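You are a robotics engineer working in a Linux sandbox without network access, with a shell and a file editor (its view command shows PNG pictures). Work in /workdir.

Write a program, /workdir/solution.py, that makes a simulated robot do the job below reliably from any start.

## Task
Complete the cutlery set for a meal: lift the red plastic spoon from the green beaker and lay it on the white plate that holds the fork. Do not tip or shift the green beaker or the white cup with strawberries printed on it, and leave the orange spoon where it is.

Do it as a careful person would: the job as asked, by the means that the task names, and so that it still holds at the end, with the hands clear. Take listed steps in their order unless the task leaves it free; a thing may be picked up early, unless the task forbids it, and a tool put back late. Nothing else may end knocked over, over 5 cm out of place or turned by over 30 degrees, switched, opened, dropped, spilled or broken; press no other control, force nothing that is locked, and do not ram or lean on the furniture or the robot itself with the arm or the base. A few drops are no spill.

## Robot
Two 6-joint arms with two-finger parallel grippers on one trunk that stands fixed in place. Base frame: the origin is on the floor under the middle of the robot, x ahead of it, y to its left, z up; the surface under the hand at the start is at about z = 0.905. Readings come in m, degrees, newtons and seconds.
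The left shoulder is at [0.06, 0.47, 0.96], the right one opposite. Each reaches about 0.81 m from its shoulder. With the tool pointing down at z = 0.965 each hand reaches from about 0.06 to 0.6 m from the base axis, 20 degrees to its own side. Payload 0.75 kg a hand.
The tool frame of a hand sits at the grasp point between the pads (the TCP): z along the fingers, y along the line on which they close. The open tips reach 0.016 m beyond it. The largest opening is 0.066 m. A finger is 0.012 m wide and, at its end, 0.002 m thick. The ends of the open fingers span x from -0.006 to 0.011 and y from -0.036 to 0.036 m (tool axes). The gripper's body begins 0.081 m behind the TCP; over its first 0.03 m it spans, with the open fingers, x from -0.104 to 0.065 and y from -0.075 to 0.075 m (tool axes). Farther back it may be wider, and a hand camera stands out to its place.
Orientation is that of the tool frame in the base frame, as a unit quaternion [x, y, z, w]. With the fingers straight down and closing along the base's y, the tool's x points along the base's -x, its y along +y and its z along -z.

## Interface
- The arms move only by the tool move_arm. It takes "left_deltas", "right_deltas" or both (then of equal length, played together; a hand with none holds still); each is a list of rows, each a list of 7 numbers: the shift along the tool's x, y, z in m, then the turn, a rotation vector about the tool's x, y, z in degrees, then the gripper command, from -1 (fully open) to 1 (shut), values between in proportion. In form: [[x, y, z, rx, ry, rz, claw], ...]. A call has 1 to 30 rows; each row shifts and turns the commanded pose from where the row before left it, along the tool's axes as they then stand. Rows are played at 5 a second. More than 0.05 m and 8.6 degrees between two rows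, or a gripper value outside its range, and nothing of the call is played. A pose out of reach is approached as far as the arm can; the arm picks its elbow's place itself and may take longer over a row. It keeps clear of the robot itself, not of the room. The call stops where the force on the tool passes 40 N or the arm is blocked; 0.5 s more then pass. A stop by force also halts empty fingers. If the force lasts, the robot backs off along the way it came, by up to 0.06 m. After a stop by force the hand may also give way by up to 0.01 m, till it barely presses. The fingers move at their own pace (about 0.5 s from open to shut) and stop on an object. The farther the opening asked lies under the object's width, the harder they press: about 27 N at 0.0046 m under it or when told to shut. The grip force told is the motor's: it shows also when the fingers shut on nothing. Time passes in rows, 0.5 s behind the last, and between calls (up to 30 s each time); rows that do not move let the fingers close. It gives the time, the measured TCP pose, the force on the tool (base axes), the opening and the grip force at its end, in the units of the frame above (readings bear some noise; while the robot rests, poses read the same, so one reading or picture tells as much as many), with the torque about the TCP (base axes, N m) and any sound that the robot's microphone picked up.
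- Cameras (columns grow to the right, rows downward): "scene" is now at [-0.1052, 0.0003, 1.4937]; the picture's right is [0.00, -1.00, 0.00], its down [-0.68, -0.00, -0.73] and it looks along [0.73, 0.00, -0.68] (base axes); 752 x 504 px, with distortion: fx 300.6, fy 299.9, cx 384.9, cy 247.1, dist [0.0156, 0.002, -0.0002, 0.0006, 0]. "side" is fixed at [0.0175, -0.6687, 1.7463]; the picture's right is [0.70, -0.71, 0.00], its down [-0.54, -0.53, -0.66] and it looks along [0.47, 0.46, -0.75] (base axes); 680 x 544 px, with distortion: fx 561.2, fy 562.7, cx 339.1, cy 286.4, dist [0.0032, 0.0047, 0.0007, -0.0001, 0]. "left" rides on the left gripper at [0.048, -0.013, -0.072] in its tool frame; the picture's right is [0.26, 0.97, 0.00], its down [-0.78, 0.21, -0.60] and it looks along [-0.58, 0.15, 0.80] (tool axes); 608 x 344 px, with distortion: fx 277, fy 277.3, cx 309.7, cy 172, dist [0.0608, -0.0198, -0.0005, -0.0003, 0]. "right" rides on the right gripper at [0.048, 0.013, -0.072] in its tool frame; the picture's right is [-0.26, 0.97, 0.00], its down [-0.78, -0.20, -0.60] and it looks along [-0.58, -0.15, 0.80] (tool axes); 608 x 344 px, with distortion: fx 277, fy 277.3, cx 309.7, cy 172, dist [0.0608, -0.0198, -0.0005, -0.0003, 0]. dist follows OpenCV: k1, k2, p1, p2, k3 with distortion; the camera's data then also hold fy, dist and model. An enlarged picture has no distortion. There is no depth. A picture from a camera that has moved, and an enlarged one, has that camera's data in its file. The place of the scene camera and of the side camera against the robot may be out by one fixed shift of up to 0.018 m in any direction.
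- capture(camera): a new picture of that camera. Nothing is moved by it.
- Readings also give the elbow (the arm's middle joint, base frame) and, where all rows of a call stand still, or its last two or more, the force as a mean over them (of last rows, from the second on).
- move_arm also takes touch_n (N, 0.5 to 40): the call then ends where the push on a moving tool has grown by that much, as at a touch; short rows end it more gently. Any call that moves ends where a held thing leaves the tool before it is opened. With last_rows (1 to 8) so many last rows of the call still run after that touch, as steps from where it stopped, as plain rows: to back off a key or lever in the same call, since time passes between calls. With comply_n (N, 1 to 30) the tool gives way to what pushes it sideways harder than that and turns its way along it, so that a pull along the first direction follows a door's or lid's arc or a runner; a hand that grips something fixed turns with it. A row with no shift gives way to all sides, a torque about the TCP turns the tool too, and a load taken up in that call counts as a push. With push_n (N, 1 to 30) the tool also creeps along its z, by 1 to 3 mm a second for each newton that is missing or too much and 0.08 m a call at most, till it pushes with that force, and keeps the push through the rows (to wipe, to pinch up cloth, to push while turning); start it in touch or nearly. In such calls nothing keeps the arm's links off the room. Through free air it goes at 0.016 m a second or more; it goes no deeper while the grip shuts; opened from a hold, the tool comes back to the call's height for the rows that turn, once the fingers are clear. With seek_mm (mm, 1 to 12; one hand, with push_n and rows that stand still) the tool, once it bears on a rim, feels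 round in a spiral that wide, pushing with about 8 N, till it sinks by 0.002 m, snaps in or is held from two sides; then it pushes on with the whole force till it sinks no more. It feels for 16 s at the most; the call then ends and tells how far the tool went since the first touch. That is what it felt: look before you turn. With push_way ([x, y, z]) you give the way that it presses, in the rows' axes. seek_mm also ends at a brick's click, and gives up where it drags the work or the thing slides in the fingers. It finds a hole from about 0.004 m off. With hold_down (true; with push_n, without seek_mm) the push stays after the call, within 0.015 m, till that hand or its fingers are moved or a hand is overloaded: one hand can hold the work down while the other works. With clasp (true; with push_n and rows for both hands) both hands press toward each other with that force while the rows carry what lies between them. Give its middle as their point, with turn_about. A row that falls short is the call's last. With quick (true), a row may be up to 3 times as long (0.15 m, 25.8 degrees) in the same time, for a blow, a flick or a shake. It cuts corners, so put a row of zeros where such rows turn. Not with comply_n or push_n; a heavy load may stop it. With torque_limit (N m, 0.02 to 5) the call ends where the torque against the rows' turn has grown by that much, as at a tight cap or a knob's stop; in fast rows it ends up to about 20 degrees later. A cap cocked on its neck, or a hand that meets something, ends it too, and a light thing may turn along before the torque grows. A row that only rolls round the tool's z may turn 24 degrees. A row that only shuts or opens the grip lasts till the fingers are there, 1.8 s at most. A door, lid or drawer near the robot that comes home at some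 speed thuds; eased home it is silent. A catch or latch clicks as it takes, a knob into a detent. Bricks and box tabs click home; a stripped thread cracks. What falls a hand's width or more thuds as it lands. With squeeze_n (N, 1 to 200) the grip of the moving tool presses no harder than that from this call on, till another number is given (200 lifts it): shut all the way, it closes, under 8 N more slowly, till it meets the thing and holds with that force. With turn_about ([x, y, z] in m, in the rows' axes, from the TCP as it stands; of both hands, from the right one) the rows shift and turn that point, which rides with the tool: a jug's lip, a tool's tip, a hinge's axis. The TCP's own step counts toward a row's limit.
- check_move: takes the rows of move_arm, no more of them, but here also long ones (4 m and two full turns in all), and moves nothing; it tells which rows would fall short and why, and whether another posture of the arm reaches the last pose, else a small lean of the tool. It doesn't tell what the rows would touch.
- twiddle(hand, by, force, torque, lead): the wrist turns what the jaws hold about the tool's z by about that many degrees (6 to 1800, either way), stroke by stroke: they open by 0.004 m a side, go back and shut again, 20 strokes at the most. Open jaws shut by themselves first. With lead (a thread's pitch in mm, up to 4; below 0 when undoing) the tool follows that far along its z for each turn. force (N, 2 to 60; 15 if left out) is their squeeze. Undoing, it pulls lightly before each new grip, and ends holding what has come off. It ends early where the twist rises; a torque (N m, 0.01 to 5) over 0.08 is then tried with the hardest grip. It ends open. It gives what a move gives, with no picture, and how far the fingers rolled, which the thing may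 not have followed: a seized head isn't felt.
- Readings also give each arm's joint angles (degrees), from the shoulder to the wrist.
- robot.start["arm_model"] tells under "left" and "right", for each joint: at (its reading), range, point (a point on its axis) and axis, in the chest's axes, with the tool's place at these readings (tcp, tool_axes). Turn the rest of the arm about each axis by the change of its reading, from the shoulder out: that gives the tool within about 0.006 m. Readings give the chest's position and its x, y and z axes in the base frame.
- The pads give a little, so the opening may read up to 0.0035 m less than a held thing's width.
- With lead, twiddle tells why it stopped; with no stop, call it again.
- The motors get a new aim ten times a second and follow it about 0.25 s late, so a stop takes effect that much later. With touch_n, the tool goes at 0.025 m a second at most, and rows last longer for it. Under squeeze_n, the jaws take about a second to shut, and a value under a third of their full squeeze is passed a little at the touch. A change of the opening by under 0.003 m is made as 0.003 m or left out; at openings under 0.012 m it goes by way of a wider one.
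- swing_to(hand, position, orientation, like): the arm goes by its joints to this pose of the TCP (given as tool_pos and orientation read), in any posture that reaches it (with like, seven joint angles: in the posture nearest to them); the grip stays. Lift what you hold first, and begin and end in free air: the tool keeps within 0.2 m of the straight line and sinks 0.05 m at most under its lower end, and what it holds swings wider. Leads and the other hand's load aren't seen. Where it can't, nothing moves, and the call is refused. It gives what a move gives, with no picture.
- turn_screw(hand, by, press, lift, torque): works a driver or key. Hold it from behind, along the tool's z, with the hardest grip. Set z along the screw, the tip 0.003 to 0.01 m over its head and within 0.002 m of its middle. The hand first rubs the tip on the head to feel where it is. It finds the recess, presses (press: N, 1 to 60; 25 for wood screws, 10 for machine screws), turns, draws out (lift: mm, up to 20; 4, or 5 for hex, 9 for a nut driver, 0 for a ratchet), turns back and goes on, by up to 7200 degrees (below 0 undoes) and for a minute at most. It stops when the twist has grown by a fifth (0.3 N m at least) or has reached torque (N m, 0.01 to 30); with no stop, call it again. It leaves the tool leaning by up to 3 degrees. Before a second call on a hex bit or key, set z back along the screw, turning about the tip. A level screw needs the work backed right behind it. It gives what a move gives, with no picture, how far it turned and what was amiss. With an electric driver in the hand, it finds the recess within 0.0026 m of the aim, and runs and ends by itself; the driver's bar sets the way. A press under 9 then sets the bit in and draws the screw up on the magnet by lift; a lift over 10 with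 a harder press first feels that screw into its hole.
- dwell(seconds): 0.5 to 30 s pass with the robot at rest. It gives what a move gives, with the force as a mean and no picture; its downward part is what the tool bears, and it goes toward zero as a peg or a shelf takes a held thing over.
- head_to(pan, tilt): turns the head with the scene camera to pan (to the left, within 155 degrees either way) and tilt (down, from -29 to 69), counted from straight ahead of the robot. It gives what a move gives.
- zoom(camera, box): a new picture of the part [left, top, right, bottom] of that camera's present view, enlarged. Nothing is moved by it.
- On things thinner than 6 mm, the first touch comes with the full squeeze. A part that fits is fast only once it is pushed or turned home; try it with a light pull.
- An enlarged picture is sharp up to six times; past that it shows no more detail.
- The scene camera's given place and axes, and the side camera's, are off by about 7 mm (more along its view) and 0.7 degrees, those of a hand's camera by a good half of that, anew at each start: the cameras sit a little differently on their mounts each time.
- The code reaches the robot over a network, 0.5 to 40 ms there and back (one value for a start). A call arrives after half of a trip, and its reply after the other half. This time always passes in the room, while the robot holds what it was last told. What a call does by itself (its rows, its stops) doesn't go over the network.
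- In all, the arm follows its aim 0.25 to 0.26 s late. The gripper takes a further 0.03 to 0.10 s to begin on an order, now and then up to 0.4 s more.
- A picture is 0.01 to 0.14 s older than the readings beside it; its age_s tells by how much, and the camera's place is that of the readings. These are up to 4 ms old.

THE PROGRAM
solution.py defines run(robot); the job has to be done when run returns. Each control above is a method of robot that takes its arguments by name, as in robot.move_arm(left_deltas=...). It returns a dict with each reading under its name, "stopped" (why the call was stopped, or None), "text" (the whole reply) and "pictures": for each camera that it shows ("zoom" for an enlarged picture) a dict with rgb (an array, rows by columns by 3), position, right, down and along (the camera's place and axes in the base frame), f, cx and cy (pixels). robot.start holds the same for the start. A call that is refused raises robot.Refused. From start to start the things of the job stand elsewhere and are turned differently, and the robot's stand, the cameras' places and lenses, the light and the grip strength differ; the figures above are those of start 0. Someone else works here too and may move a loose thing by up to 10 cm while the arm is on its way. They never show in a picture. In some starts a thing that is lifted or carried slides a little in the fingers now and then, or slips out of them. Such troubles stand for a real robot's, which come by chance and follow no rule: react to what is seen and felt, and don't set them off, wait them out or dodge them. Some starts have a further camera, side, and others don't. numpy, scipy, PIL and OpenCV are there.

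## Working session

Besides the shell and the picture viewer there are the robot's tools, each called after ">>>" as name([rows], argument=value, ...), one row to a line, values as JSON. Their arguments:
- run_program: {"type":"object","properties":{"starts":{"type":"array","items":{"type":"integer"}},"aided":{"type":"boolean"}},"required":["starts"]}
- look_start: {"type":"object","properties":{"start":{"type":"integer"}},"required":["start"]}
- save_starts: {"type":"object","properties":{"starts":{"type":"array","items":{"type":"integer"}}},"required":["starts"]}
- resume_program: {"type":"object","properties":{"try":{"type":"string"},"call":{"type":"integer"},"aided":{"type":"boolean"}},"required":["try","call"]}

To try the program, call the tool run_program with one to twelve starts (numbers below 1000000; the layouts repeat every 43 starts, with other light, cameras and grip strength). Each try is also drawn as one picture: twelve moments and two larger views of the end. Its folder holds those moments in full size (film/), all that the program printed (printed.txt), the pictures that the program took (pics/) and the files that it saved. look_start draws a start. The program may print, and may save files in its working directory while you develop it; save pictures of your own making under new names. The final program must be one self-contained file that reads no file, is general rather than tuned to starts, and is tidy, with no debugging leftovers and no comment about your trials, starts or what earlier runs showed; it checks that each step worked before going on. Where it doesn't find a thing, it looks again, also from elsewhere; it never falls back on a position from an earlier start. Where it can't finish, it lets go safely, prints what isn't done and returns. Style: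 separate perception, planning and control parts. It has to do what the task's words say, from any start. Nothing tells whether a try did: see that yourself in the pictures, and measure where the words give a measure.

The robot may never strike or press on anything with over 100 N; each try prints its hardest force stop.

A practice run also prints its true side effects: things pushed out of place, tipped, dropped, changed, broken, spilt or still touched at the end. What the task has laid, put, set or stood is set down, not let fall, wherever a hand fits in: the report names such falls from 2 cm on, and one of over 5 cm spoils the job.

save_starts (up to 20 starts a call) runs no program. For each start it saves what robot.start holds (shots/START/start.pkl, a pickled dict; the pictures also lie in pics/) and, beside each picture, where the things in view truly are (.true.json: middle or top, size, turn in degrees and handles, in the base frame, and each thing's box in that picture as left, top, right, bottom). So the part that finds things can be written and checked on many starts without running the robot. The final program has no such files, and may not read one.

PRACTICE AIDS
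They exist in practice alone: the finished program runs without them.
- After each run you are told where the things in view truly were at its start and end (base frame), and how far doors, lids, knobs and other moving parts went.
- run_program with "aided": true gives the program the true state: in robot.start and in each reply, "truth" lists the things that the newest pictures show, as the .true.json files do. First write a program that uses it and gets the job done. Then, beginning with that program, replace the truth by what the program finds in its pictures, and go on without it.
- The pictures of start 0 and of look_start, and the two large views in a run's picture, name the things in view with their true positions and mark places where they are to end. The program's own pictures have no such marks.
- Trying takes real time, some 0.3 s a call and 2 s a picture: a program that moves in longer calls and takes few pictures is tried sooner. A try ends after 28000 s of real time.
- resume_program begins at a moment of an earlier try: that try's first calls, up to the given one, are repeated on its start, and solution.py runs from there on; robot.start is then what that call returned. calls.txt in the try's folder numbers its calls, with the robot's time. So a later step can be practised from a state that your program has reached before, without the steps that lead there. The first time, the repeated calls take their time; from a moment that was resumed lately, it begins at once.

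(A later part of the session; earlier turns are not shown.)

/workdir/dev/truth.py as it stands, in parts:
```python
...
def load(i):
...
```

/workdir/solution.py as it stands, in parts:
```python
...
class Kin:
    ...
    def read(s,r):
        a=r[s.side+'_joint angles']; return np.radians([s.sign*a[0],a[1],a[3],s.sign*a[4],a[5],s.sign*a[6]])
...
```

View /workdir/dev/m1.png

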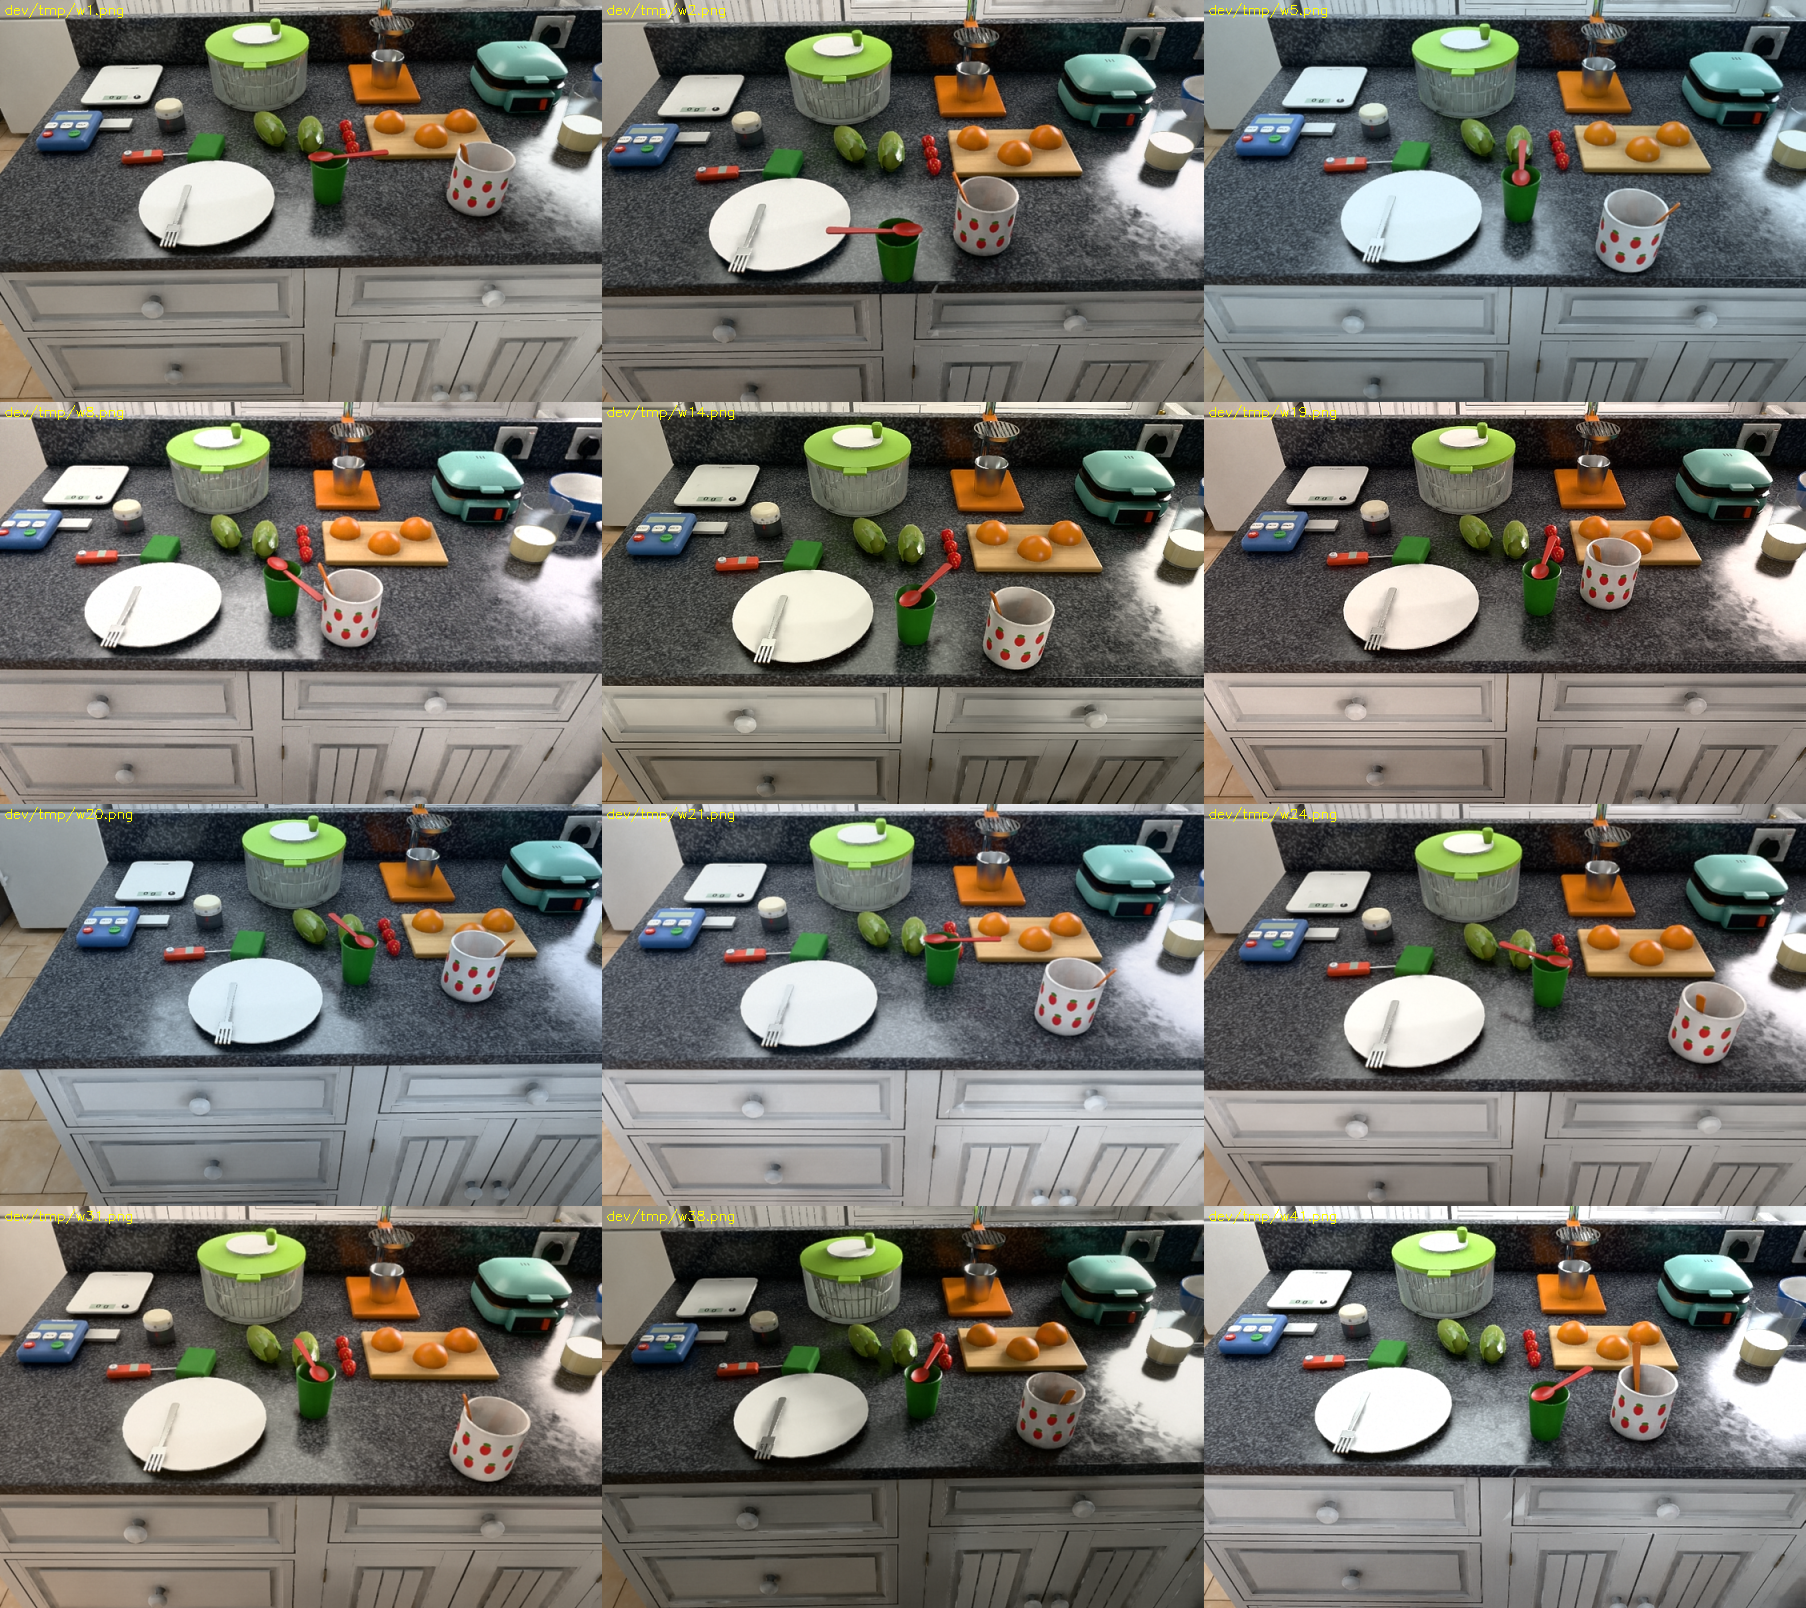

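```bash
mkdir -p /workdir/dev/src; cd /workdir/dev/src; cat > a_head.py <<'EOF'
"""Lift the red spoon off the green beaker and lay it on the plate, beside the fork.

Perception fits outlines of the things to pictures; planning samples grasps, hand-overs
and places and checks them for reach and clearance; control drives the soft arms by joint
targets and corrects them by the hand cameras. Poses are 4x4 matrices, in m and radians.
"""
from dataclasses import dataclass, replace
from itertools import product

import cv2
import numpy as np
from scipy.ndimage import map_coordinates
from scipy.spatial import cKDTree
from scipy.spatial.transform import Rotation

DEG = np.pi / 180
COUNTER_Z = 0.905


class Setback(Exception):
    """A step did not work out; the job has to be looked at anew."""


# ======================================================================================
# Geometry and the shapes of things
# ======================================================================================

def shift(x=0.0, y=0.0, z=0.0):
    """Translations; like all that follows, it takes arrays of values as well."""
    p = np.stack(np.broadcast_arrays(x, y, z), -1)
    pose = np.tile(np.eye(4), p.shape[:-1] + (1, 1))
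    pose[..., :3, 3] = p
    return pose


def turn(axis, angle):
    i, j = {'x': (1, 2), 'y': (2, 0), 'z': (0, 1)}[axis]
    pose = np.tile(np.eye(4), np.shape(angle) + (1, 1))
    pose[..., i, i] = pose[..., j, j] = np.cos(angle)
    pose[..., j, i] = np.sin(angle)
    pose[..., i, j] = -np.sin(angle)
    return pose


def motion(twist):
    """The pose for a shift and a rotation vector."""
    pose = shift(*twist[:3])
    pose[:3, :3] = Rotation.from_rotvec(twist[3:]).as_matrix()
    return pose


def twist_of(pose):
    return np.r_[pose[:3, 3], Rotation.from_matrix(pose[:3, :3]).as_rotvec()]


inverse = np.linalg.inv


def carry(pose, points):
    return np.asarray(points) @ np.swapaxes(pose[..., :3, :3], -1, -2) + pose[..., None, :3, 3]


def combos(*values):
    """All combinations of the values, as one flat array for each argument."""
    return [a.ravel() for a in np.meshgrid(*values, indexing='ij')]


def spread(xy, yaw, tilt=None, z=0.0):
    """Standard deviations of a pose: shift along and turn about its x, y and z."""
    tilt = 0.0 if tilt is None else tilt
    return np.maximum([xy, xy, z, tilt * DEG, tilt * DEG, yaw * DEG], 1e-5)


def ring(rx, z, ry=None, x=0.0, count=48):
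    a = np.linspace(0, 2 * np.pi, count, endpoint=False)
    return np.c_[x + rx * np.cos(a), (ry or rx) * np.sin(a), np.full(count, z)]


@dataclass
class Thing:
    """Convex pieces of one colour, with a pose and how well that is known."""
    colour: str
    pieces: list
    pose: np.ndarray = None
    sigma: np.ndarray = None

    def at(self, pose, sigma=None):
        return replace(self, pose=pose, sigma=spread(0, 0) if sigma is None else sigma)

    @property
    def place(self):
        return self.pose[:3, 3]

    @property
    def points(self):
        return carry(self.pose, np.vstack(self.pieces))


# The spoon's x runs from the bowl to the handle's end, its z out of the bowl's hollow.
SPOON_END, BOWL_X, BOWL_LENGTH, BOWL_WIDTH = 0.0735, -0.0515, 0.022, 0.013
HANDLE_X, HANDLE_WIDTH = (-0.031, 0.0675, 0.0715, SPOON_END), (0.0027, 0.0062, 0.0048, 0.0022)
HANDLE_Z = (-0.003, 0.0)
SPOON = Thing('red', [
    np.vstack([ring(k * BOWL_LENGTH, z, k * BOWL_WIDTH, BOWL_X, 32)
               for k, z in ((1, 0.003), (0.75, -0.0005), (0.3, -0.003))]),
    np.array([(x, side * w, z) for x, w in zip(HANDLE_X, HANDLE_WIDTH)
              for side in (1, -1) for z in HANDLE_Z])])
BEAKER_RADIUS, BEAKER_HEIGHT = 0.034, 0.085
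BEAKER = Thing('green', [np.vstack([ring(BEAKER_RADIUS, BEAKER_HEIGHT), ring(0.026, 0.0)])])
CUP_RADIUS, CUP_HEIGHT = 0.049, 0.1
CUP = Thing('white', [np.vstack([ring(CUP_RADIUS, CUP_HEIGHT), ring(0.047, 0.012), ring(0.04, 0.0)])])
ORANGE_SPOON = np.array([[0.036, 0, 0.09], [0.058, 0, 0.141]])  # its free end, in the cup's frame
PLATE_RADIUS, PLATE_FLOOR, PLATE_HEIGHT = 0.125, 0.005, 0.019
PLATE = Thing('white', [np.vstack([ring(PLATE_RADIUS, PLATE_HEIGHT, count=96), ring(0.07, 0.0)])])
FORK_END = 0.095

FULL_OPENING, FINGER_END = 0.066, 0.016


def finger(opening, side, depths=(FINGER_END, -0.05)):
    """Corners of a finger's cross-sections, in the tool frame."""
    corners = []
    for z in depths:
        low, high, thick = (np.interp(z, (-0.081, -0.05, FINGER_END), v) for v in (
            (-0.018, -0.032, -0.004), (0.014, 0.022, 0.008), (0.026, 0.026, 0.002)))
        corners += product((low, (low + high) / 2, high),
                           (side * opening / 2, side * (opening / 2 + thick)), (z,))
    return np.array(corners)


EOF
cat > b_perc.py <<'EOF'
# ======================================================================================
# Perception
# ======================================================================================

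def ramp(value, low, high):
    return np.clip((value - low) / (high - low), 0, 1)


class View:
    """A picture with its camera, split into how much each pixel looks like each colour."""

    def __init__(self, picture):
        self.origin = np.array(picture['position'], float)
        self.axes = np.array([picture['right'], picture['down'], picture['along']], float)
        self.focal = np.array([picture['f'], picture.get('fy', picture['f'])])
        self.centre = np.array([picture['cx'], picture['cy']]) - 0.5
        self.distortion = list(picture.get('dist', (0, 0)))[:2]
        self.size = np.array(picture['rgb'].shape[1::-1])
        rgb = cv2.GaussianBlur(np.asarray(picture['rgb'], np.float32), (0, 0), 0.8) + 1
        cast = np.median((rgb / rgb.mean(2, keepdims=True))[::4, ::4], (0, 1))
        r, g, b = np.moveaxis(rgb / np.clip(cast, 0.85, 1.15).astype(np.float32), 2, 0)
        grey = np.minimum(np.minimum(r, g), b)
        yellow = np.maximum(g - b, 0)
        self.likeness = {
            'red': ramp((r - g - 1.5 * yellow) / (r + 20), 0.12, 0.32),
            'green': ramp((g - np.maximum(r, b) - 0.7 * np.maximum(r - b, 0)) / (g + 20), 0.1, 0.3),
            'orange': ramp((r - g) / (r + 20), 0.2, 0.35) * ramp(yellow / (r + 20), 0.08, 0.18),
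            'white': ramp(grey / np.percentile(grey, 97), 0.35, 0.6)}
        # Edges are placed on plain channel sums, in which blur does not move them.
        self.signal = {'red': r - g, 'green': g - (r + b) / 2, 'white': (r + g + b) / 3}

    def project(self, points):
        p = (points - self.origin) @ self.axes.T
        xy = p[..., :2] / np.maximum(p[..., 2:], 0.02)
        r2 = np.minimum((xy ** 2).sum(-1, keepdims=True), 2.0)
        k1, k2 = self.distortion
        return self.centre + self.focal * xy * (1 + r2 * (k1 + r2 * k2))

    def cast_to(self, pixels, z):
        """Where the rays of these pixels meet the level z (distortion left aside)."""
        rays = np.c_[(pixels - self.centre) / self.focal, np.ones(len(pixels))] @ self.axes
        return self.origin + rays * (z - self.origin[2]) / np.minimum(rays[:, 2:], -1e-3)

    def shows(self, pixels, margin=0):
        return ((pixels >= margin) & (pixels <= self.size - 1 - margin)).all(-1)

    @staticmethod
    def sample(image, pixels):
        return map_coordinates(image, [pixels[..., 1], pixels[..., 0]], order=1)

    def share(self, colour, poses, points):
        """For each pose, the share of its points that fall on the colour."""
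        return self.sample(self.likeness[colour], self.project(carry(poses, points))).mean(-1)

    def seeds(self, colour, z, step):
        """Places in the work area at which the level z shows the colour."""
        v, u = np.nonzero(self.likeness[colour] > 0.6)
        places = np.unique(np.round(self.cast_to(np.c_[u, v], z)[:, :2] / step), axis=0) * step
        return places[((places > WORK_AREA[0]) & (places < WORK_AREA[1])).all(1)]

    def facing(self, places):
        """Poses on the counter whose x points at the camera."""
        to_camera = self.origin[:2] - places
        return shift(*places.T, COUNTER_Z) @ turn('z', np.arctan2(*to_camera.T[::-1]))


WORK_AREA = np.array([[0.28, -0.58], [0.88, 0.48]])


# ---- Fitting outlines ---------------------------------------------------------------

def hull_of(pixels):
    return cv2.convexHull(pixels.astype(np.float32), returnPoints=False)[:, 0]


def outward(edges):
    return np.c_[edges[:, 1], -edges[:, 0]] / np.maximum(np.hypot(*edges.T), 1e-9)[:, None]


def outside_by(polygon, pixels):
    normals = outward(np.roll(polygon, -1, 0) - polygon)
    return (pixels @ normals.T - (polygon * normals).sum(1)).max(1)


def outlines(view, things, covers):
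    """For each thing, points on its visible outline and their normals in the picture.

    Things come nearest first; covers are point sets that hide what lies behind them.
    """
    def polygon(points):
        pixels = view.project(points)
        order = hull_of(pixels)
        return points[order], pixels[order]

    hiding = [(polygon(points)[1], 9.0) for points in covers]
    result = []
    for thing in things:
        hulls = [polygon(carry(thing.pose, piece)) for piece in thing.pieces]
        points, normals = [], []
        for corners, pixels in hulls:
            edges = np.roll(pixels, -1, 0) - pixels
            run = np.r_[0, np.cumsum(np.hypot(*edges.T))]
            spacing = np.clip(run[-1] / 80, 2.0, 8.0)
            along = np.interp(np.arange(0, run[-1], spacing), run, np.arange(len(run)))
            k = np.minimum(along.astype(int), len(edges) - 1)
            p = corners[k] + (along - k)[:, None] * (np.roll(corners, -1, 0) - corners)[k]
            seen = view.project(p)
            free = view.shows(seen, 4) & ((p - view.origin) @ view.axes[2] > 0.03)
            for other, margin in hiding + [(h[1], 1.0) for h in hulls if h[1] is not pixels]:
                free &= outside_by(other, seen) > margin
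            points.append(p[free])
            normals.append(outward(edges)[k][free])
        hiding += [(h[1], 3.0) for h in hulls]
        result.append((np.vstack(points), np.vstack(normals)))
    return result


def best_slide(view, things, lines, reach):
    """The shift in the picture that lays the outlines best on borders of their colours."""
    steps = np.arange(-reach, reach + 1, 3.0)
    slides = np.stack(combos(steps, steps), -1)
    score = np.zeros(len(slides))
    for thing, (points, normals) in zip(things, lines):
        likeness = cv2.GaussianBlur(view.likeness[thing.colour], (0, 0), 2.0)
        pixels = view.project(points[::2]) + slides[:, None]
        inner, outer = pixels - 4 * normals[::2], pixels + 6 * normals[::2]
        score += ((view.sample(likeness, inner) - view.sample(likeness, outer))
                  * view.shows(outer)).sum(1)
    return slides[np.argmax(score * (1 - 0.2 * (slides ** 2).sum(1) / reach ** 2))]


def find_edges(view, colour, pixels, normals, reach):
    """How far along each normal the colour ends, and whether it ends there at all."""
    steps = np.arange(-reach - 3, reach + 3.1, 0.5)
    line = pixels[:, None] + steps[:, None] * normals[:, None]
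    signal, likeness = view.sample(view.signal[colour], line), view.sample(view.likeness[colour], line)
    drop = signal[:, 4:-8] - signal[:, 8:-4]
    border = (np.maximum(likeness[:, :-12], likeness[:, 3:-9]) - likeness[:, 12:]) * view.shows(line[:, 12:])
    steps = steps[6:-6]
    score = drop * ramp(border, 0.15, 0.5) / (1 + (steps / reach) ** 2)
    rows, peak = np.arange(len(pixels)), np.clip(score.argmax(1), 1, len(steps) - 2)
    before, top, after = (drop[rows, peak + k] for k in (-1, 0, 1))
    fine = np.clip((after - before) / np.maximum(2 * (2 * top - before - after), 1e-6), -1, 1)
    return steps[peak] + 0.5 * fine, score[rows, peak] > 4


@dataclass
class Fit:
    things: list
    correction: np.ndarray  # takes the camera from where it is read to where it is
    quality: list           # for each thing, the share of its visible outline that was met
    seen: list              # for each thing, the number of outline points in view


def fit_outlines(view, things, mount, mount_sigma, reach, covers=()):
    """Moves the things and the camera, each within its sigma, till the outlines match.

    The camera moves with the frame mount; reach is the largest miss expected, in pixels.
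    """
    sigma = np.concatenate([mount_sigma] + [thing.sigma for thing in things])
    state = np.zeros((len(things) + 1, 6))

    def current():
        correction = mount @ motion(state[0]) @ inverse(mount)
        poses = [thing.pose @ motion(x) for thing, x in zip(things, state[1:])]
        return correction, poses, [t.at(inverse(correction) @ p) for t, p in zip(things, poses)]

    def lever(frame, points, pull):
        return np.c_[pull @ frame[:3, :3], np.cross(points - frame[:3, 3], pull) @ frame[:3, :3]]

    slide = best_slide(view, things, outlines(view, things, covers), reach) if reach > 8 else 0.0
    for search in np.clip(reach * np.array([.4, .4, .25, .25, .15, .1, .06, 0, 0, 0]), 3, 24).round():
        correction, poses, apparent = current()
        rows, misses, quality, seen = [], [], [], []
        for k, (points, normals) in enumerate(outlines(view, apparent, covers)):
            pixels = view.project(points)
            miss, found = find_edges(view, things[k].colour, pixels + slide, normals, search)
            pull = np.stack([((view.project(points + 1e-4 * e) - pixels) * normals).sum(1) / 1e-4
                             for e in np.eye(3)], 1)
            row = np.zeros((len(points),) + state.shape)
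            row[:, 0], row[:, k + 1] = -lever(mount, points, pull), lever(apparent[k].pose, points, pull)
            rows.append(row.reshape(len(points), state.size)[found])
            misses.append((miss + (slide * normals).sum(1))[found])
            quality.append((found & (np.abs(miss) < 2)).sum() / max(len(points), 1))
            seen.append(len(points))
        rows, misses, step = np.vstack(rows) * sigma, np.concatenate(misses), np.zeros(state.size)
        for scale in (None, search / 2, search / 3, search / 3):
            weight = 1 / (1 + ((misses - rows @ step) / scale) ** 2) if scale else np.ones(len(misses))
            weighted = rows.T * weight / search ** 2
            step = np.linalg.solve(weighted @ rows + np.eye(state.size),
                                   weighted @ misses - state.ravel() / sigma)
        state += (step * sigma).reshape(state.shape)
        slide = 0.0
    correction, poses, _ = current()
    return Fit([t.at(p) for t, p in zip(things, poses)], correction, quality, seen)


# ---- Finding the things on the counter ----------------------------------------------

def refine(view, *things):
    """Fits things to a survey picture, whose camera may sit a little high or low."""
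    return fit_outlines(view, things, shift(*view.origin), spread(0, 0, z=0.012), 8)


def wall_points(radius, heights, angles):
    a, z = combos(np.array(angles) * DEG, heights)
    return np.c_[radius * np.cos(a), radius * np.sin(a), z]


def find_beaker(view):
    places = view.seeds('green', COUNTER_Z + BEAKER_HEIGHT / 2, 0.004)
    if not len(places):
        return None
    poses, heights = view.facing(places), np.linspace(0.008, 0.075, 6)
    inner = np.vstack([wall_points(0.024, heights, (-80, -40, 0, 40, 80)), ring(0.027, 0.083, count=12)])
    outer = np.vstack([wall_points(0.04, heights, (-90, 90)), wall_points(0.036, [0], (-30, 0, 30))])
    score = view.share('green', poses, inner) - 0.7 * view.share('green', poses, outer)
    fit = refine(view, BEAKER.at(shift(*places[score.argmax()], COUNTER_Z), spread(0.01, 0)))
    return fit.things[0] if score.max() > 0.6 and fit.quality[0] > 0.5 else None


def find_cup(view):
    """The white cup with red prints; its x is turned to where the orange spoon leans."""
    places = view.seeds('white', COUNTER_Z + CUP_HEIGHT, 0.008)
    if not len(places):
        return None
    poses, heights = view.facing(places), np.linspace(0.015, 0.09, 7)
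    wall = wall_points(CUP_RADIUS - 0.004, heights, range(-75, 76, 15))
    outer = np.vstack([wall_points(CUP_RADIUS + 0.008, heights, (-90, 90)),
                       wall_points(CUP_RADIUS + 0.008, [0], (-30, 0, 30))])
    prints = view.share('red', poses, wall)
    score = (view.share('white', poses, np.vstack([wall, ring(0.04, CUP_HEIGHT, count=24)])) + prints
             - 0.5 * view.share('white', poses, outer)) * ramp(prints, 0.02, 0.1)
    if score.max() < 0.45:
        return None
    cup = refine(view, CUP.at(shift(*places[score.argmax()], COUNTER_Z), spread(0.01, 0))).things[0]
    yaws = cup.pose @ turn('z', np.arange(0, 360, 4) * DEG)
    rod = np.linspace(*ORANGE_SPOON, 12)
    aside = 0.01 * view.axes[0]
    flanks = [view.share('orange', shift(*(side * aside)) @ yaws, rod) for side in (1, -1)]
    return cup.at(yaws[np.argmax(view.share('orange', yaws, rod) - 0.4 * sum(flanks))])


def find_plate(view):
    """The plate with a fork on it; its x is turned along the fork. Also the fork's middle."""
    places = view.seeds('white', COUNTER_Z + PLATE_HEIGHT, 0.008)
    if not len(places):
        return None
    poses = shift(*places.T, COUNTER_Z)
    score = (view.share('white', poses, ring(PLATE_RADIUS - 0.012, PLATE_HEIGHT))
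             - view.share('white', poses, ring(PLATE_RADIUS + 0.012, PLATE_HEIGHT)))
    fit = refine(view, PLATE.at(poses[score.argmax()], spread(0.01, 0)))
    if score.max() < 0.45 or fit.quality[0] < 0.4:
        return None
    plate, apparent = fit.things[0], inverse(fit.correction) @ fit.things[0].pose
    inside = np.zeros(view.size[::-1], np.uint8)
    border = view.project(carry(apparent, ring(PLATE_RADIUS - 0.008, PLATE_HEIGHT)))
    cv2.fillConvexPoly(inside, border.round().astype(np.int32), 1)
    inside[cv2.dilate(view.likeness['red'] + view.likeness['green'], np.ones((9, 9))) > 0.3] = 0
    relief = cv2.morphologyEx(view.signal['white'], cv2.MORPH_GRADIENT, np.ones((5, 5)))
    relief = (ramp(relief, 10, 40) * inside).astype(np.float32)
    yaw, offset = combos(np.arange(-90, 90, 4) * DEG, np.arange(-0.1, 0.1, 0.004))
    lines = turn('z', yaw) @ shift(y=offset, z=0.012)
    strip = np.stack(combos(np.linspace(-0.12, 0.12, 40), (-0.005, 0, 0.005), [0]), -1)
    score = view.sample(relief, view.project(carry(apparent @ lines, strip))).mean(1)
    if score.max() < 0.1:
        return None
    return plate.at(plate.pose @ turn('z', yaw[score.argmax()])), offset[score.argmax()]


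def spoon_contrast(view, poses):
    x = np.linspace(-0.025, 0.068, 12)
    bowl = ring(0.014, 0.002, 0.007, BOWL_X, 8)
    around = np.vstack([np.c_[x, side * np.full(12, 0.012), 0 * x] for side in (1, -1)]
                       + [ring(0.031, 0, 0.021, BOWL_X, 10)[1:], [[0.082, 0, 0]] * 3])
    inner = np.vstack([np.c_[x, 0 * x, 0 * x], bowl])
    return view.share('red', poses, inner) - view.share('red', poses, around)


def find_spoon(view, beaker, plate):
    """The red spoon, and what it rests on: 'rim', 'beaker' (inside it), 'plate' or 'counter'."""
    yaws = np.arange(0, 360, 5) * DEG

    def lying(z, places):
        k, yaw = combos(np.arange(len(places)), yaws)
        return shift(*places[k].T, z) @ turn('z', yaw) @ shift(-BOWL_X)

    rim = COUNTER_Z + BEAKER_HEIGHT + 0.003
    bowls = view.seeds('red', rim, 0.004)
    yaw, steep, out = combos(yaws, np.arange(45, 70, 4) * DEG, (0, 0.004, 0.008))
    guesses = {
        'rim': lying(rim, bowls[np.hypot(*(bowls - beaker.place[:2]).T) < BEAKER_RADIUS + 0.01]),
        'counter': lying(COUNTER_Z + 0.005, view.seeds('red', COUNTER_Z + 0.005, 0.006)),
        'beaker': beaker.pose @ turn('z', yaw) @ shift(out - 0.022, 0, 0.005) @ turn('y', -steep)
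        @ shift(SPOON_END)}
    best, best_quality = None, 0.55
    for support, poses in guesses.items():
        if not len(poses):
            continue
        pose = poses[spoon_contrast(view, poses).argmax()]
        if support == 'counter':
            on_plate = np.hypot(*(pose[:2, 3] - plate.place[:2])) < PLATE_RADIUS
            support = 'plate' if on_plate else support
            pose = shift(z=PLATE_FLOOR if on_plate else -0.002) @ pose
        loose = spread(0.006, 5, *{'rim': (0.5, 0.0005), 'counter': (1, 0.001)}.get(support, (4, 0.003)))
        fit = refine(view, SPOON.at(pose, loose), *([beaker.at(beaker.pose, spread(0.003, 0))]
                                                    if support in ('rim', 'beaker') else []))
        if fit.quality[0] > best_quality:
            best, best_quality = (fit.things[0], support), fit.quality[0]
    return best


EOF
cd /workdir; cat > dev/build.py <<'EOF'
import glob,sys
src=''.join(open(f).read() for f in sorted(glob.glob('/workdir/dev/src/[a-y]_*.py')))
open('/workdir/dev/main.py','w').write(src.rstrip()+'\n')
if len(sys.argv)>1:
    tail=''.join(open('/workdir/dev/'+f).read() for f in sys.argv[1:] if f!='clean')
    open('/workdir/solution.py','w').write(src.rstrip()+'\n'+('\n\n'+tail if tail else ''))
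EOF
cat > dev/t1.py <<'EOF'
import sys,pickle,time; sys.path.insert(0,'dev')
from main import *; import truth
np.set_printoptions(suppress=True,precision=1,linewidth=200)
def ang(a): return (a+180)%360-180
def yaw(T): return np.degrees(np.arctan2(T[1,0],T[0,0]))
def draw(im,view,things,col=(0,255,255)):
    for p,n in outlines(view,things,()):
        for u in view.project(p): cv2.circle(im,(int(round(u[0])),int(round(u[1]))),0,col,-1)
if __name__=='__main__':
  for i in (1,2,5,8,14,19,20,21,24,31,38,41):
    D=pickle.load(open(f'runs/007_start{i}/log.pkl','rb')); T=truth.load(i)[1]; t=time.time()
    v=View(D['wide']['pictures']['zoom']); b=find_beaker(v); c=find_cup(v); p,off=find_plate(v); s,sup=find_spoon(v,b,p)
    e=lambda th,n:(th.place[:2]-T[n]['centre'][:2])*1000
    print(i,'bk',e(b,'green beaker'),'sp',e(s,'red'),sup,round(ang(yaw(s.pose)-T['red']['yaw']+90),1),'cup',e(c,'strawberry print pot'),round(ang(yaw(c.pose)-T['strawberry print pot']['yaw']+90)),'pl',e(p,'dinner plate'),round(yaw(p.pose)),round(off,3),np.array([refine(v,x.at(x.pose,spread(.003,1))).quality[0] for x in (s,b,c,p)])*100,round(time.time()-t,1))
EOF
python3 dev/build.py; python3 dev/t1.py
```

```text
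1 bk [-0.1  1.4] sp [6.1 2.7] rim -0.1 cup [2.6 1.2] -67 pl [0.5 2.1] -2 0.04 [92.2 80.  70.  96.2] 1.0
2 bk [-4.9 -3.3] sp [-2.6 -4.5] rim 0.9 cup [  8. 277.] -86 pl [-3.9 -3.5] 6 0.048 [99.1 81.2 15.  96.2] 0.7
5 bk [12.8 -7.7] sp [17.6 -9.2] rim -0.4 cup [-2.6 -3.4] 28 pl [ 6.5 -7.4] -2 0.04 [92.6 95.  96.2 88.8] 0.8
8 bk [ 0.9 -0.1] sp [7.7 1.2] rim -0.4 cup [-4.   1.2] -9 pl [ 1.5 -0. ] -2 0.04 [98.9 78.8 90.  91.2] 1.0
14 bk [12.1  5.8] sp [16.5  4.7] rim 0.1 cup [21.8  0.4] -8 pl [8.  5.9] -2 0.04 [94.  95.  58.8 92.5] 0.8
19 bk [-4.2  0.3] sp [1.2 0.1] rim 1.4 cup [-0.8 -1.6] 0 pl [-4.6 -0.4] -2 0.04 [70.8 93.8 87.5 96.2] 0.8
20 bk [19.  10.7] sp [33.7 10.1] rim 1.5 cup [30.4  2.2] -3 pl [ 8.7 11.3] 2 0.044 [90.  88.8 51.2 85. ] 0.8
21 bk [10.4 -2.8] sp [22.  -4.3] rim -0.9 cup [ 0.6 -1.7] 31 pl [-0.  -0.6] -2 0.04 [100.   76.2  71.2  95. ] 0.8
24 bk [  5.  -12.4] sp [ 13.5 -12.8] rim 0.9 cup [ 11.7 -14.6] 0 pl [  5.4 -11.9] -2 0.04 [96.8 77.5 46.2 95. ] 0.8
31 bk [ 5.5 13. ] sp [16.5 12.6] rim 1.2 cup [-7.3 15.1] -39 pl [-4.1 14.2] -2 0.04 [87.1 88.8 80.  91.2] 0.8Traceback (most recent call last):
  File "/workdir/dev/t1.py", line 14, in <module>
    print(i,'bk',e(b,'green beaker'),'sp',e(s,'red'),sup,round(ang(yaw(s.pose)-T['red']['yaw']+90),1),'cup',e(c,'strawberry print pot'),round(ang(yaw(c.pose)-T['strawberry print pot']['yaw']+90)),'pl',e(p,'dinner plate'),round(yaw(p.pose)),round(off,3),np.array([refine(v,x.at(x.pose,spread(.003,1))).quality[0] for x in (s,b,c,p)])*100,round(time.time()-t,1))
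                                                                                                            ~^^^^^^^^^^^^^^^^^^^^^^^^^^
  File "/workdir/dev/t1.py", line 13, in <lambda>
    e=lambda th,n:(th.place[:2]-T[n]['centre'][:2])*1000
                   ^^^^^^^^
AttributeError: 'NoneType' object has no attribute 'place'
```

```bash
cd /workdir; cat > dev/t2.py <<'EOF'
import sys; sys.path.insert(0,'dev')
from t1 import *
def truthings(T):
    f=lambda n,z=None,a=-90:shift(*T[n]['centre'][:2],z or T[n]['centre'][2])@turn('z',(T[n]['yaw']+a)*DEG)
    return [SPOON.at(f('red')),BEAKER.at(f('green beaker',.905)),CUP.at(f('strawberry print pot',.905)),PLATE.at(f('dinner plate',.905))]
if __name__=='__main__':
  ims=[]
  for i in (0,7):
    L=pickle.load(open(f'runs/005_start{i}/log.pkl','rb')); T=truth.load(i)[1]; th=truthings(T)
    Z=[x[3]['pictures']['zoom'] for x in L if x[0]=='szoom']
    for z,sel in zip(Z,(th[:2],th[3:],th[2:3])):
        v=View(z); f=fit_outlines(v,sel,shift(*v.origin),spread(.012,.5,.5,.012),60); print(f.quality,twist_of(inverse(shift(*v.origin))@f.correction@shift(*v.origin))*1000)
        im=z['rgb'][...,::-1].copy(); draw(im,v,[t.at(inverse(f.correction)@t.pose) for t in f.things],(255,0,255)); ims.append(im)
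  cv2.imwrite('dev/m1.png',np.vstack([np.hstack(ims[:3]),np.hstack(ims[3:])]))
EOF
sed -i 's/cv2.circle(im,(int(round(u\[0\])),int(round(u\[1\]))),0,col,-1)/cv2.circle(im,(int(round(u[0])),int(round(u[1]))),1,col,-1)/' dev/t1.py; python3 dev/t2.py
```

```text
[np.float64(0.5310344827586206), np.float64(0.9102564102564102)] [ 13.9  -3.  -12.6  -3.6   6.4  -2. ]
[np.float64(0.8957055214723927)] [ 0.   0.1 -5.7 -8.4  3.8  0.2]
[np.float64(0.3557692307692308)] [ 2.7 -3.5 -5.7 -0.5  1.2 -0.8]
[np.float64(0.44375), np.float64(0.7654320987654321)] [  6.9  -5.5 -15.6   1.2   8.   -1.5]
[np.float64(0.9387755102040817)] [-6.3 -4.9  3.7 -1.4  9.8 -1.2]
[np.float64(0.52)] [  2.4  -9.1 -13.2  -1.8   3.7  -2.9]
```

View /workdir/dev/m1.png

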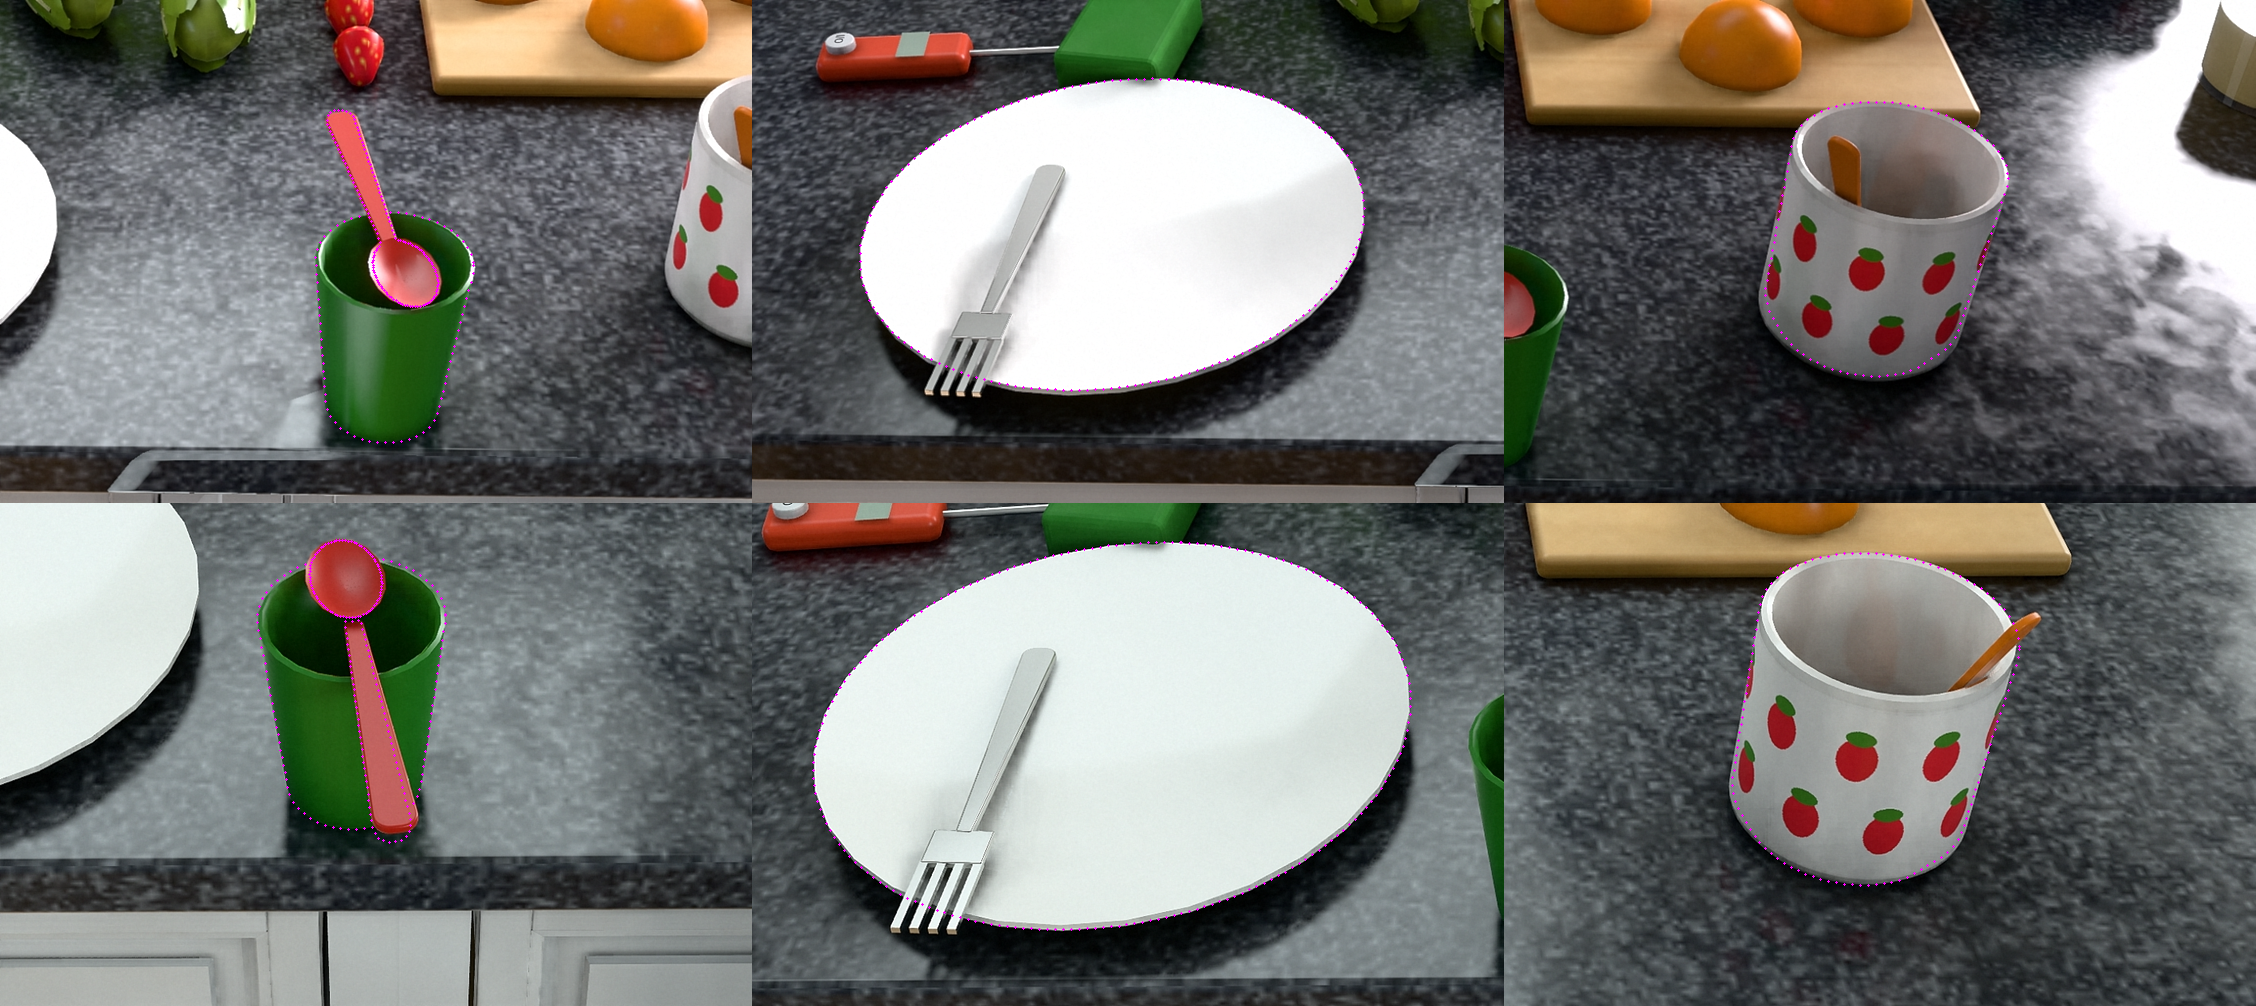

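```bash
cd /workdir; cat > dev/cal2.py <<'EOF'
import sys; sys.path.insert(0,'dev')
from t2 import *
from scipy.optimize import least_squares
def shapes(s):
    a,b,bx,zt,zm,zb,wn,wt,xe,xs,we,zn0,zn1,ze0,ze1,rt,rb,hb=s
    sp=Thing('red',[np.vstack([ring(k*a,z,k*b,bx,32) for k,z in((1,zt),(.75,zm),(.3,zb))]),
      np.array([(x,sd*w,np.interp(x,(-.031,.0735),z)) for x,w in((-.031,wn),(xe-xs,wt),(xe-.3*xs,wt-.3*(wt-we)),(xe,we)) for sd in(1,-1) for z in((zn0,ze0),(zn1,ze1))])])
    return sp,Thing('green',[np.vstack([ring(rt,.085),ring(rb,hb)])])
S0=np.array([22,13,-51.5,3,-.5,-3,2.7,7.5,73.5,5,4,-3,0,-3,0,34,26,0])/1000
V=[]
for i in (0,7):
    L=pickle.load(open(f'runs/005_start{i}/log.pkl','rb')); th=truthings(truth.load(i)[1])[:2]
    for k,(tag,s,q,r) in enumerate(L):
        if tag in('cap','zoom') or k==3:
            p=list(r['pictures'].values())[0]; v=View(p)
            if s: M=shift(*r[s+'_tool_pos']); M[:3,:3]=Rotation.from_quat(r[s+'_orientation']).as_matrix()
            else: M=shift(*v.origin)
            V.append(dict(v=v,M=M,s=s,th=th,D=np.eye(4),tag=tag,rgb=p['rgb'],cov=[carry(M,finger(.066,k)) for k in(1,-1)] if s else []))
s=S0.copy()
def sdist(v,D,things,E):
    out=[]
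    for t,e in zip(things,E):
        H=[v.project(carry(inverse(D)@t.pose,p)) for p in t.pieces]
        out.append(np.min([outside_by(h[hull_of(h)],e) for h in H],0))
    return np.concatenate(out)
for it in range(3):
    Z=[]
    for d in V:
        v=d['v']; th=[a.at(inverse(d['D'])@b.pose) for a,b in zip(shapes(s),d['th'])]
        f=fit_outlines(v,th,d['M'],spread(.012,4,4,.012) if d['s'] else spread(.012,.5,.5,.012),(120 if d['tag']!='cap' else 70) if it==0 else 16,d['cov']); d['D']=d['D']@f.correction; d['q']=f.quality
        th=[a.at(inverse(d['D'])@b.pose) for a,b in zip(shapes(s),d['th'])]; E=[]
        for t,(p,n) in zip(th,outlines(v,th,d['cov'])):
            u=v.project(p); m,ok=find_edges(v,t.colour,u,n,7); E.append((u+m[:,None]*n)[ok])
        d['E']=E; d['fit']=th
        if d['tag']!='cap' and f.quality[1]>.5: Z.append(d)
    print(it,len(Z),np.array([d['q'] for d in V]).T*100 if it==2 else np.mean([d['q'] for d in V],0)*100)
    if it==2: break
    def res(y):
        sh=shapes(y[:18])
        return np.concatenate([sdist(d['v'],d['D']@d['M']@motion(y[18+6*k:24+6*k])@inverse(d['M']),[a.at(b.pose) for a,b in zip(sh,d['th'])],d['E']) for k,d in enumerate(Z)]+[(y[:18]-S0)/.002,y[18:]/.01])
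    y=least_squares(res,np.r_[s,np.zeros(6*len(Z))]+1e-7,loss='cauchy',f_scale=1,x_scale='jac',max_nfev=12,diff_step=None).x; s=y[:18]
    for k,d in enumerate(Z): d['D']=d['D']@d['M']@motion(y[18+6*k:24+6*k])@inverse(d['M'])
    print('a,b,bx,zt,zm,zb,wn,wt,xe,xs,we,zn0,zn1,ze0,ze1,rt,rb,hb',s*1000)
ims=[]
for d in [d for d in V if d['tag']=='zoom'][:9]:
    im=d['rgb'][...,::-1].copy(); draw(im,d['v'],d['fit'],(255,255,0)); ims.append(cv2.resize(im,(608,344)))
cv2.imwrite('dev/m1.png',np.vstack([np.hstack(ims[k:k+3]) for k in(0,3,6)]))
EOF
time python3 dev/cal2.py
```

```text
0 12 [77.1 91.3]
a,b,bx,zt,zm,zb,wn,wt,xe,xs,we,zn0,zn1,ze0,ze1,rt,rb,hb [ 22.7  14.7 -52.    4.7  -0.1  -3.    3.5   7.6  72.5   5.9   2.8  -1.2   0.4  -1.4  -0.2  34.4  26.5   1. ]
1 12 [99.3 98. ]
a,b,bx,zt,zm,zb,wn,wt,xe,xs,we,zn0,zn1,ze0,ze1,rt,rb,hb [ 22.9  14.9 -52.1   4.7  -0.   -3.    3.6   7.6  72.8   5.5   2.7  -1.2   0.4  -1.3  -0.1  34.6  26.7   0.4]
2 12 [[ 93.8 100.  100.  100.  100.  100.  100.  100.  100.  100.  100.  100.  100.  100.  100.  100.  100.  100.  100.  100.   95.5 100.  100.  100.  100.  100.   97.6  96.   99.1 100.  100.  100.
  100.  100.  100.  100.   96.9  98.4 100.   99.3  98.3  95.  100.   97.6]
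 [ 92.3 100.   98.  100.  100.  100.  100.   91.7  96.9 100.   96.7  95.5  86.6  93.4 100.   92.7  95.3  93.  100.   97.4  96.7 100.  100.  100.   98.5 100.   98.4  96.9 100.  100.  100.   98.4
  100.   98.4 100.  100.  100.  100.  100.  100.  100.   98.4 100.  100. ]]
real	0m12.564s
user	0m13.847s
sys	0m0.513s
```

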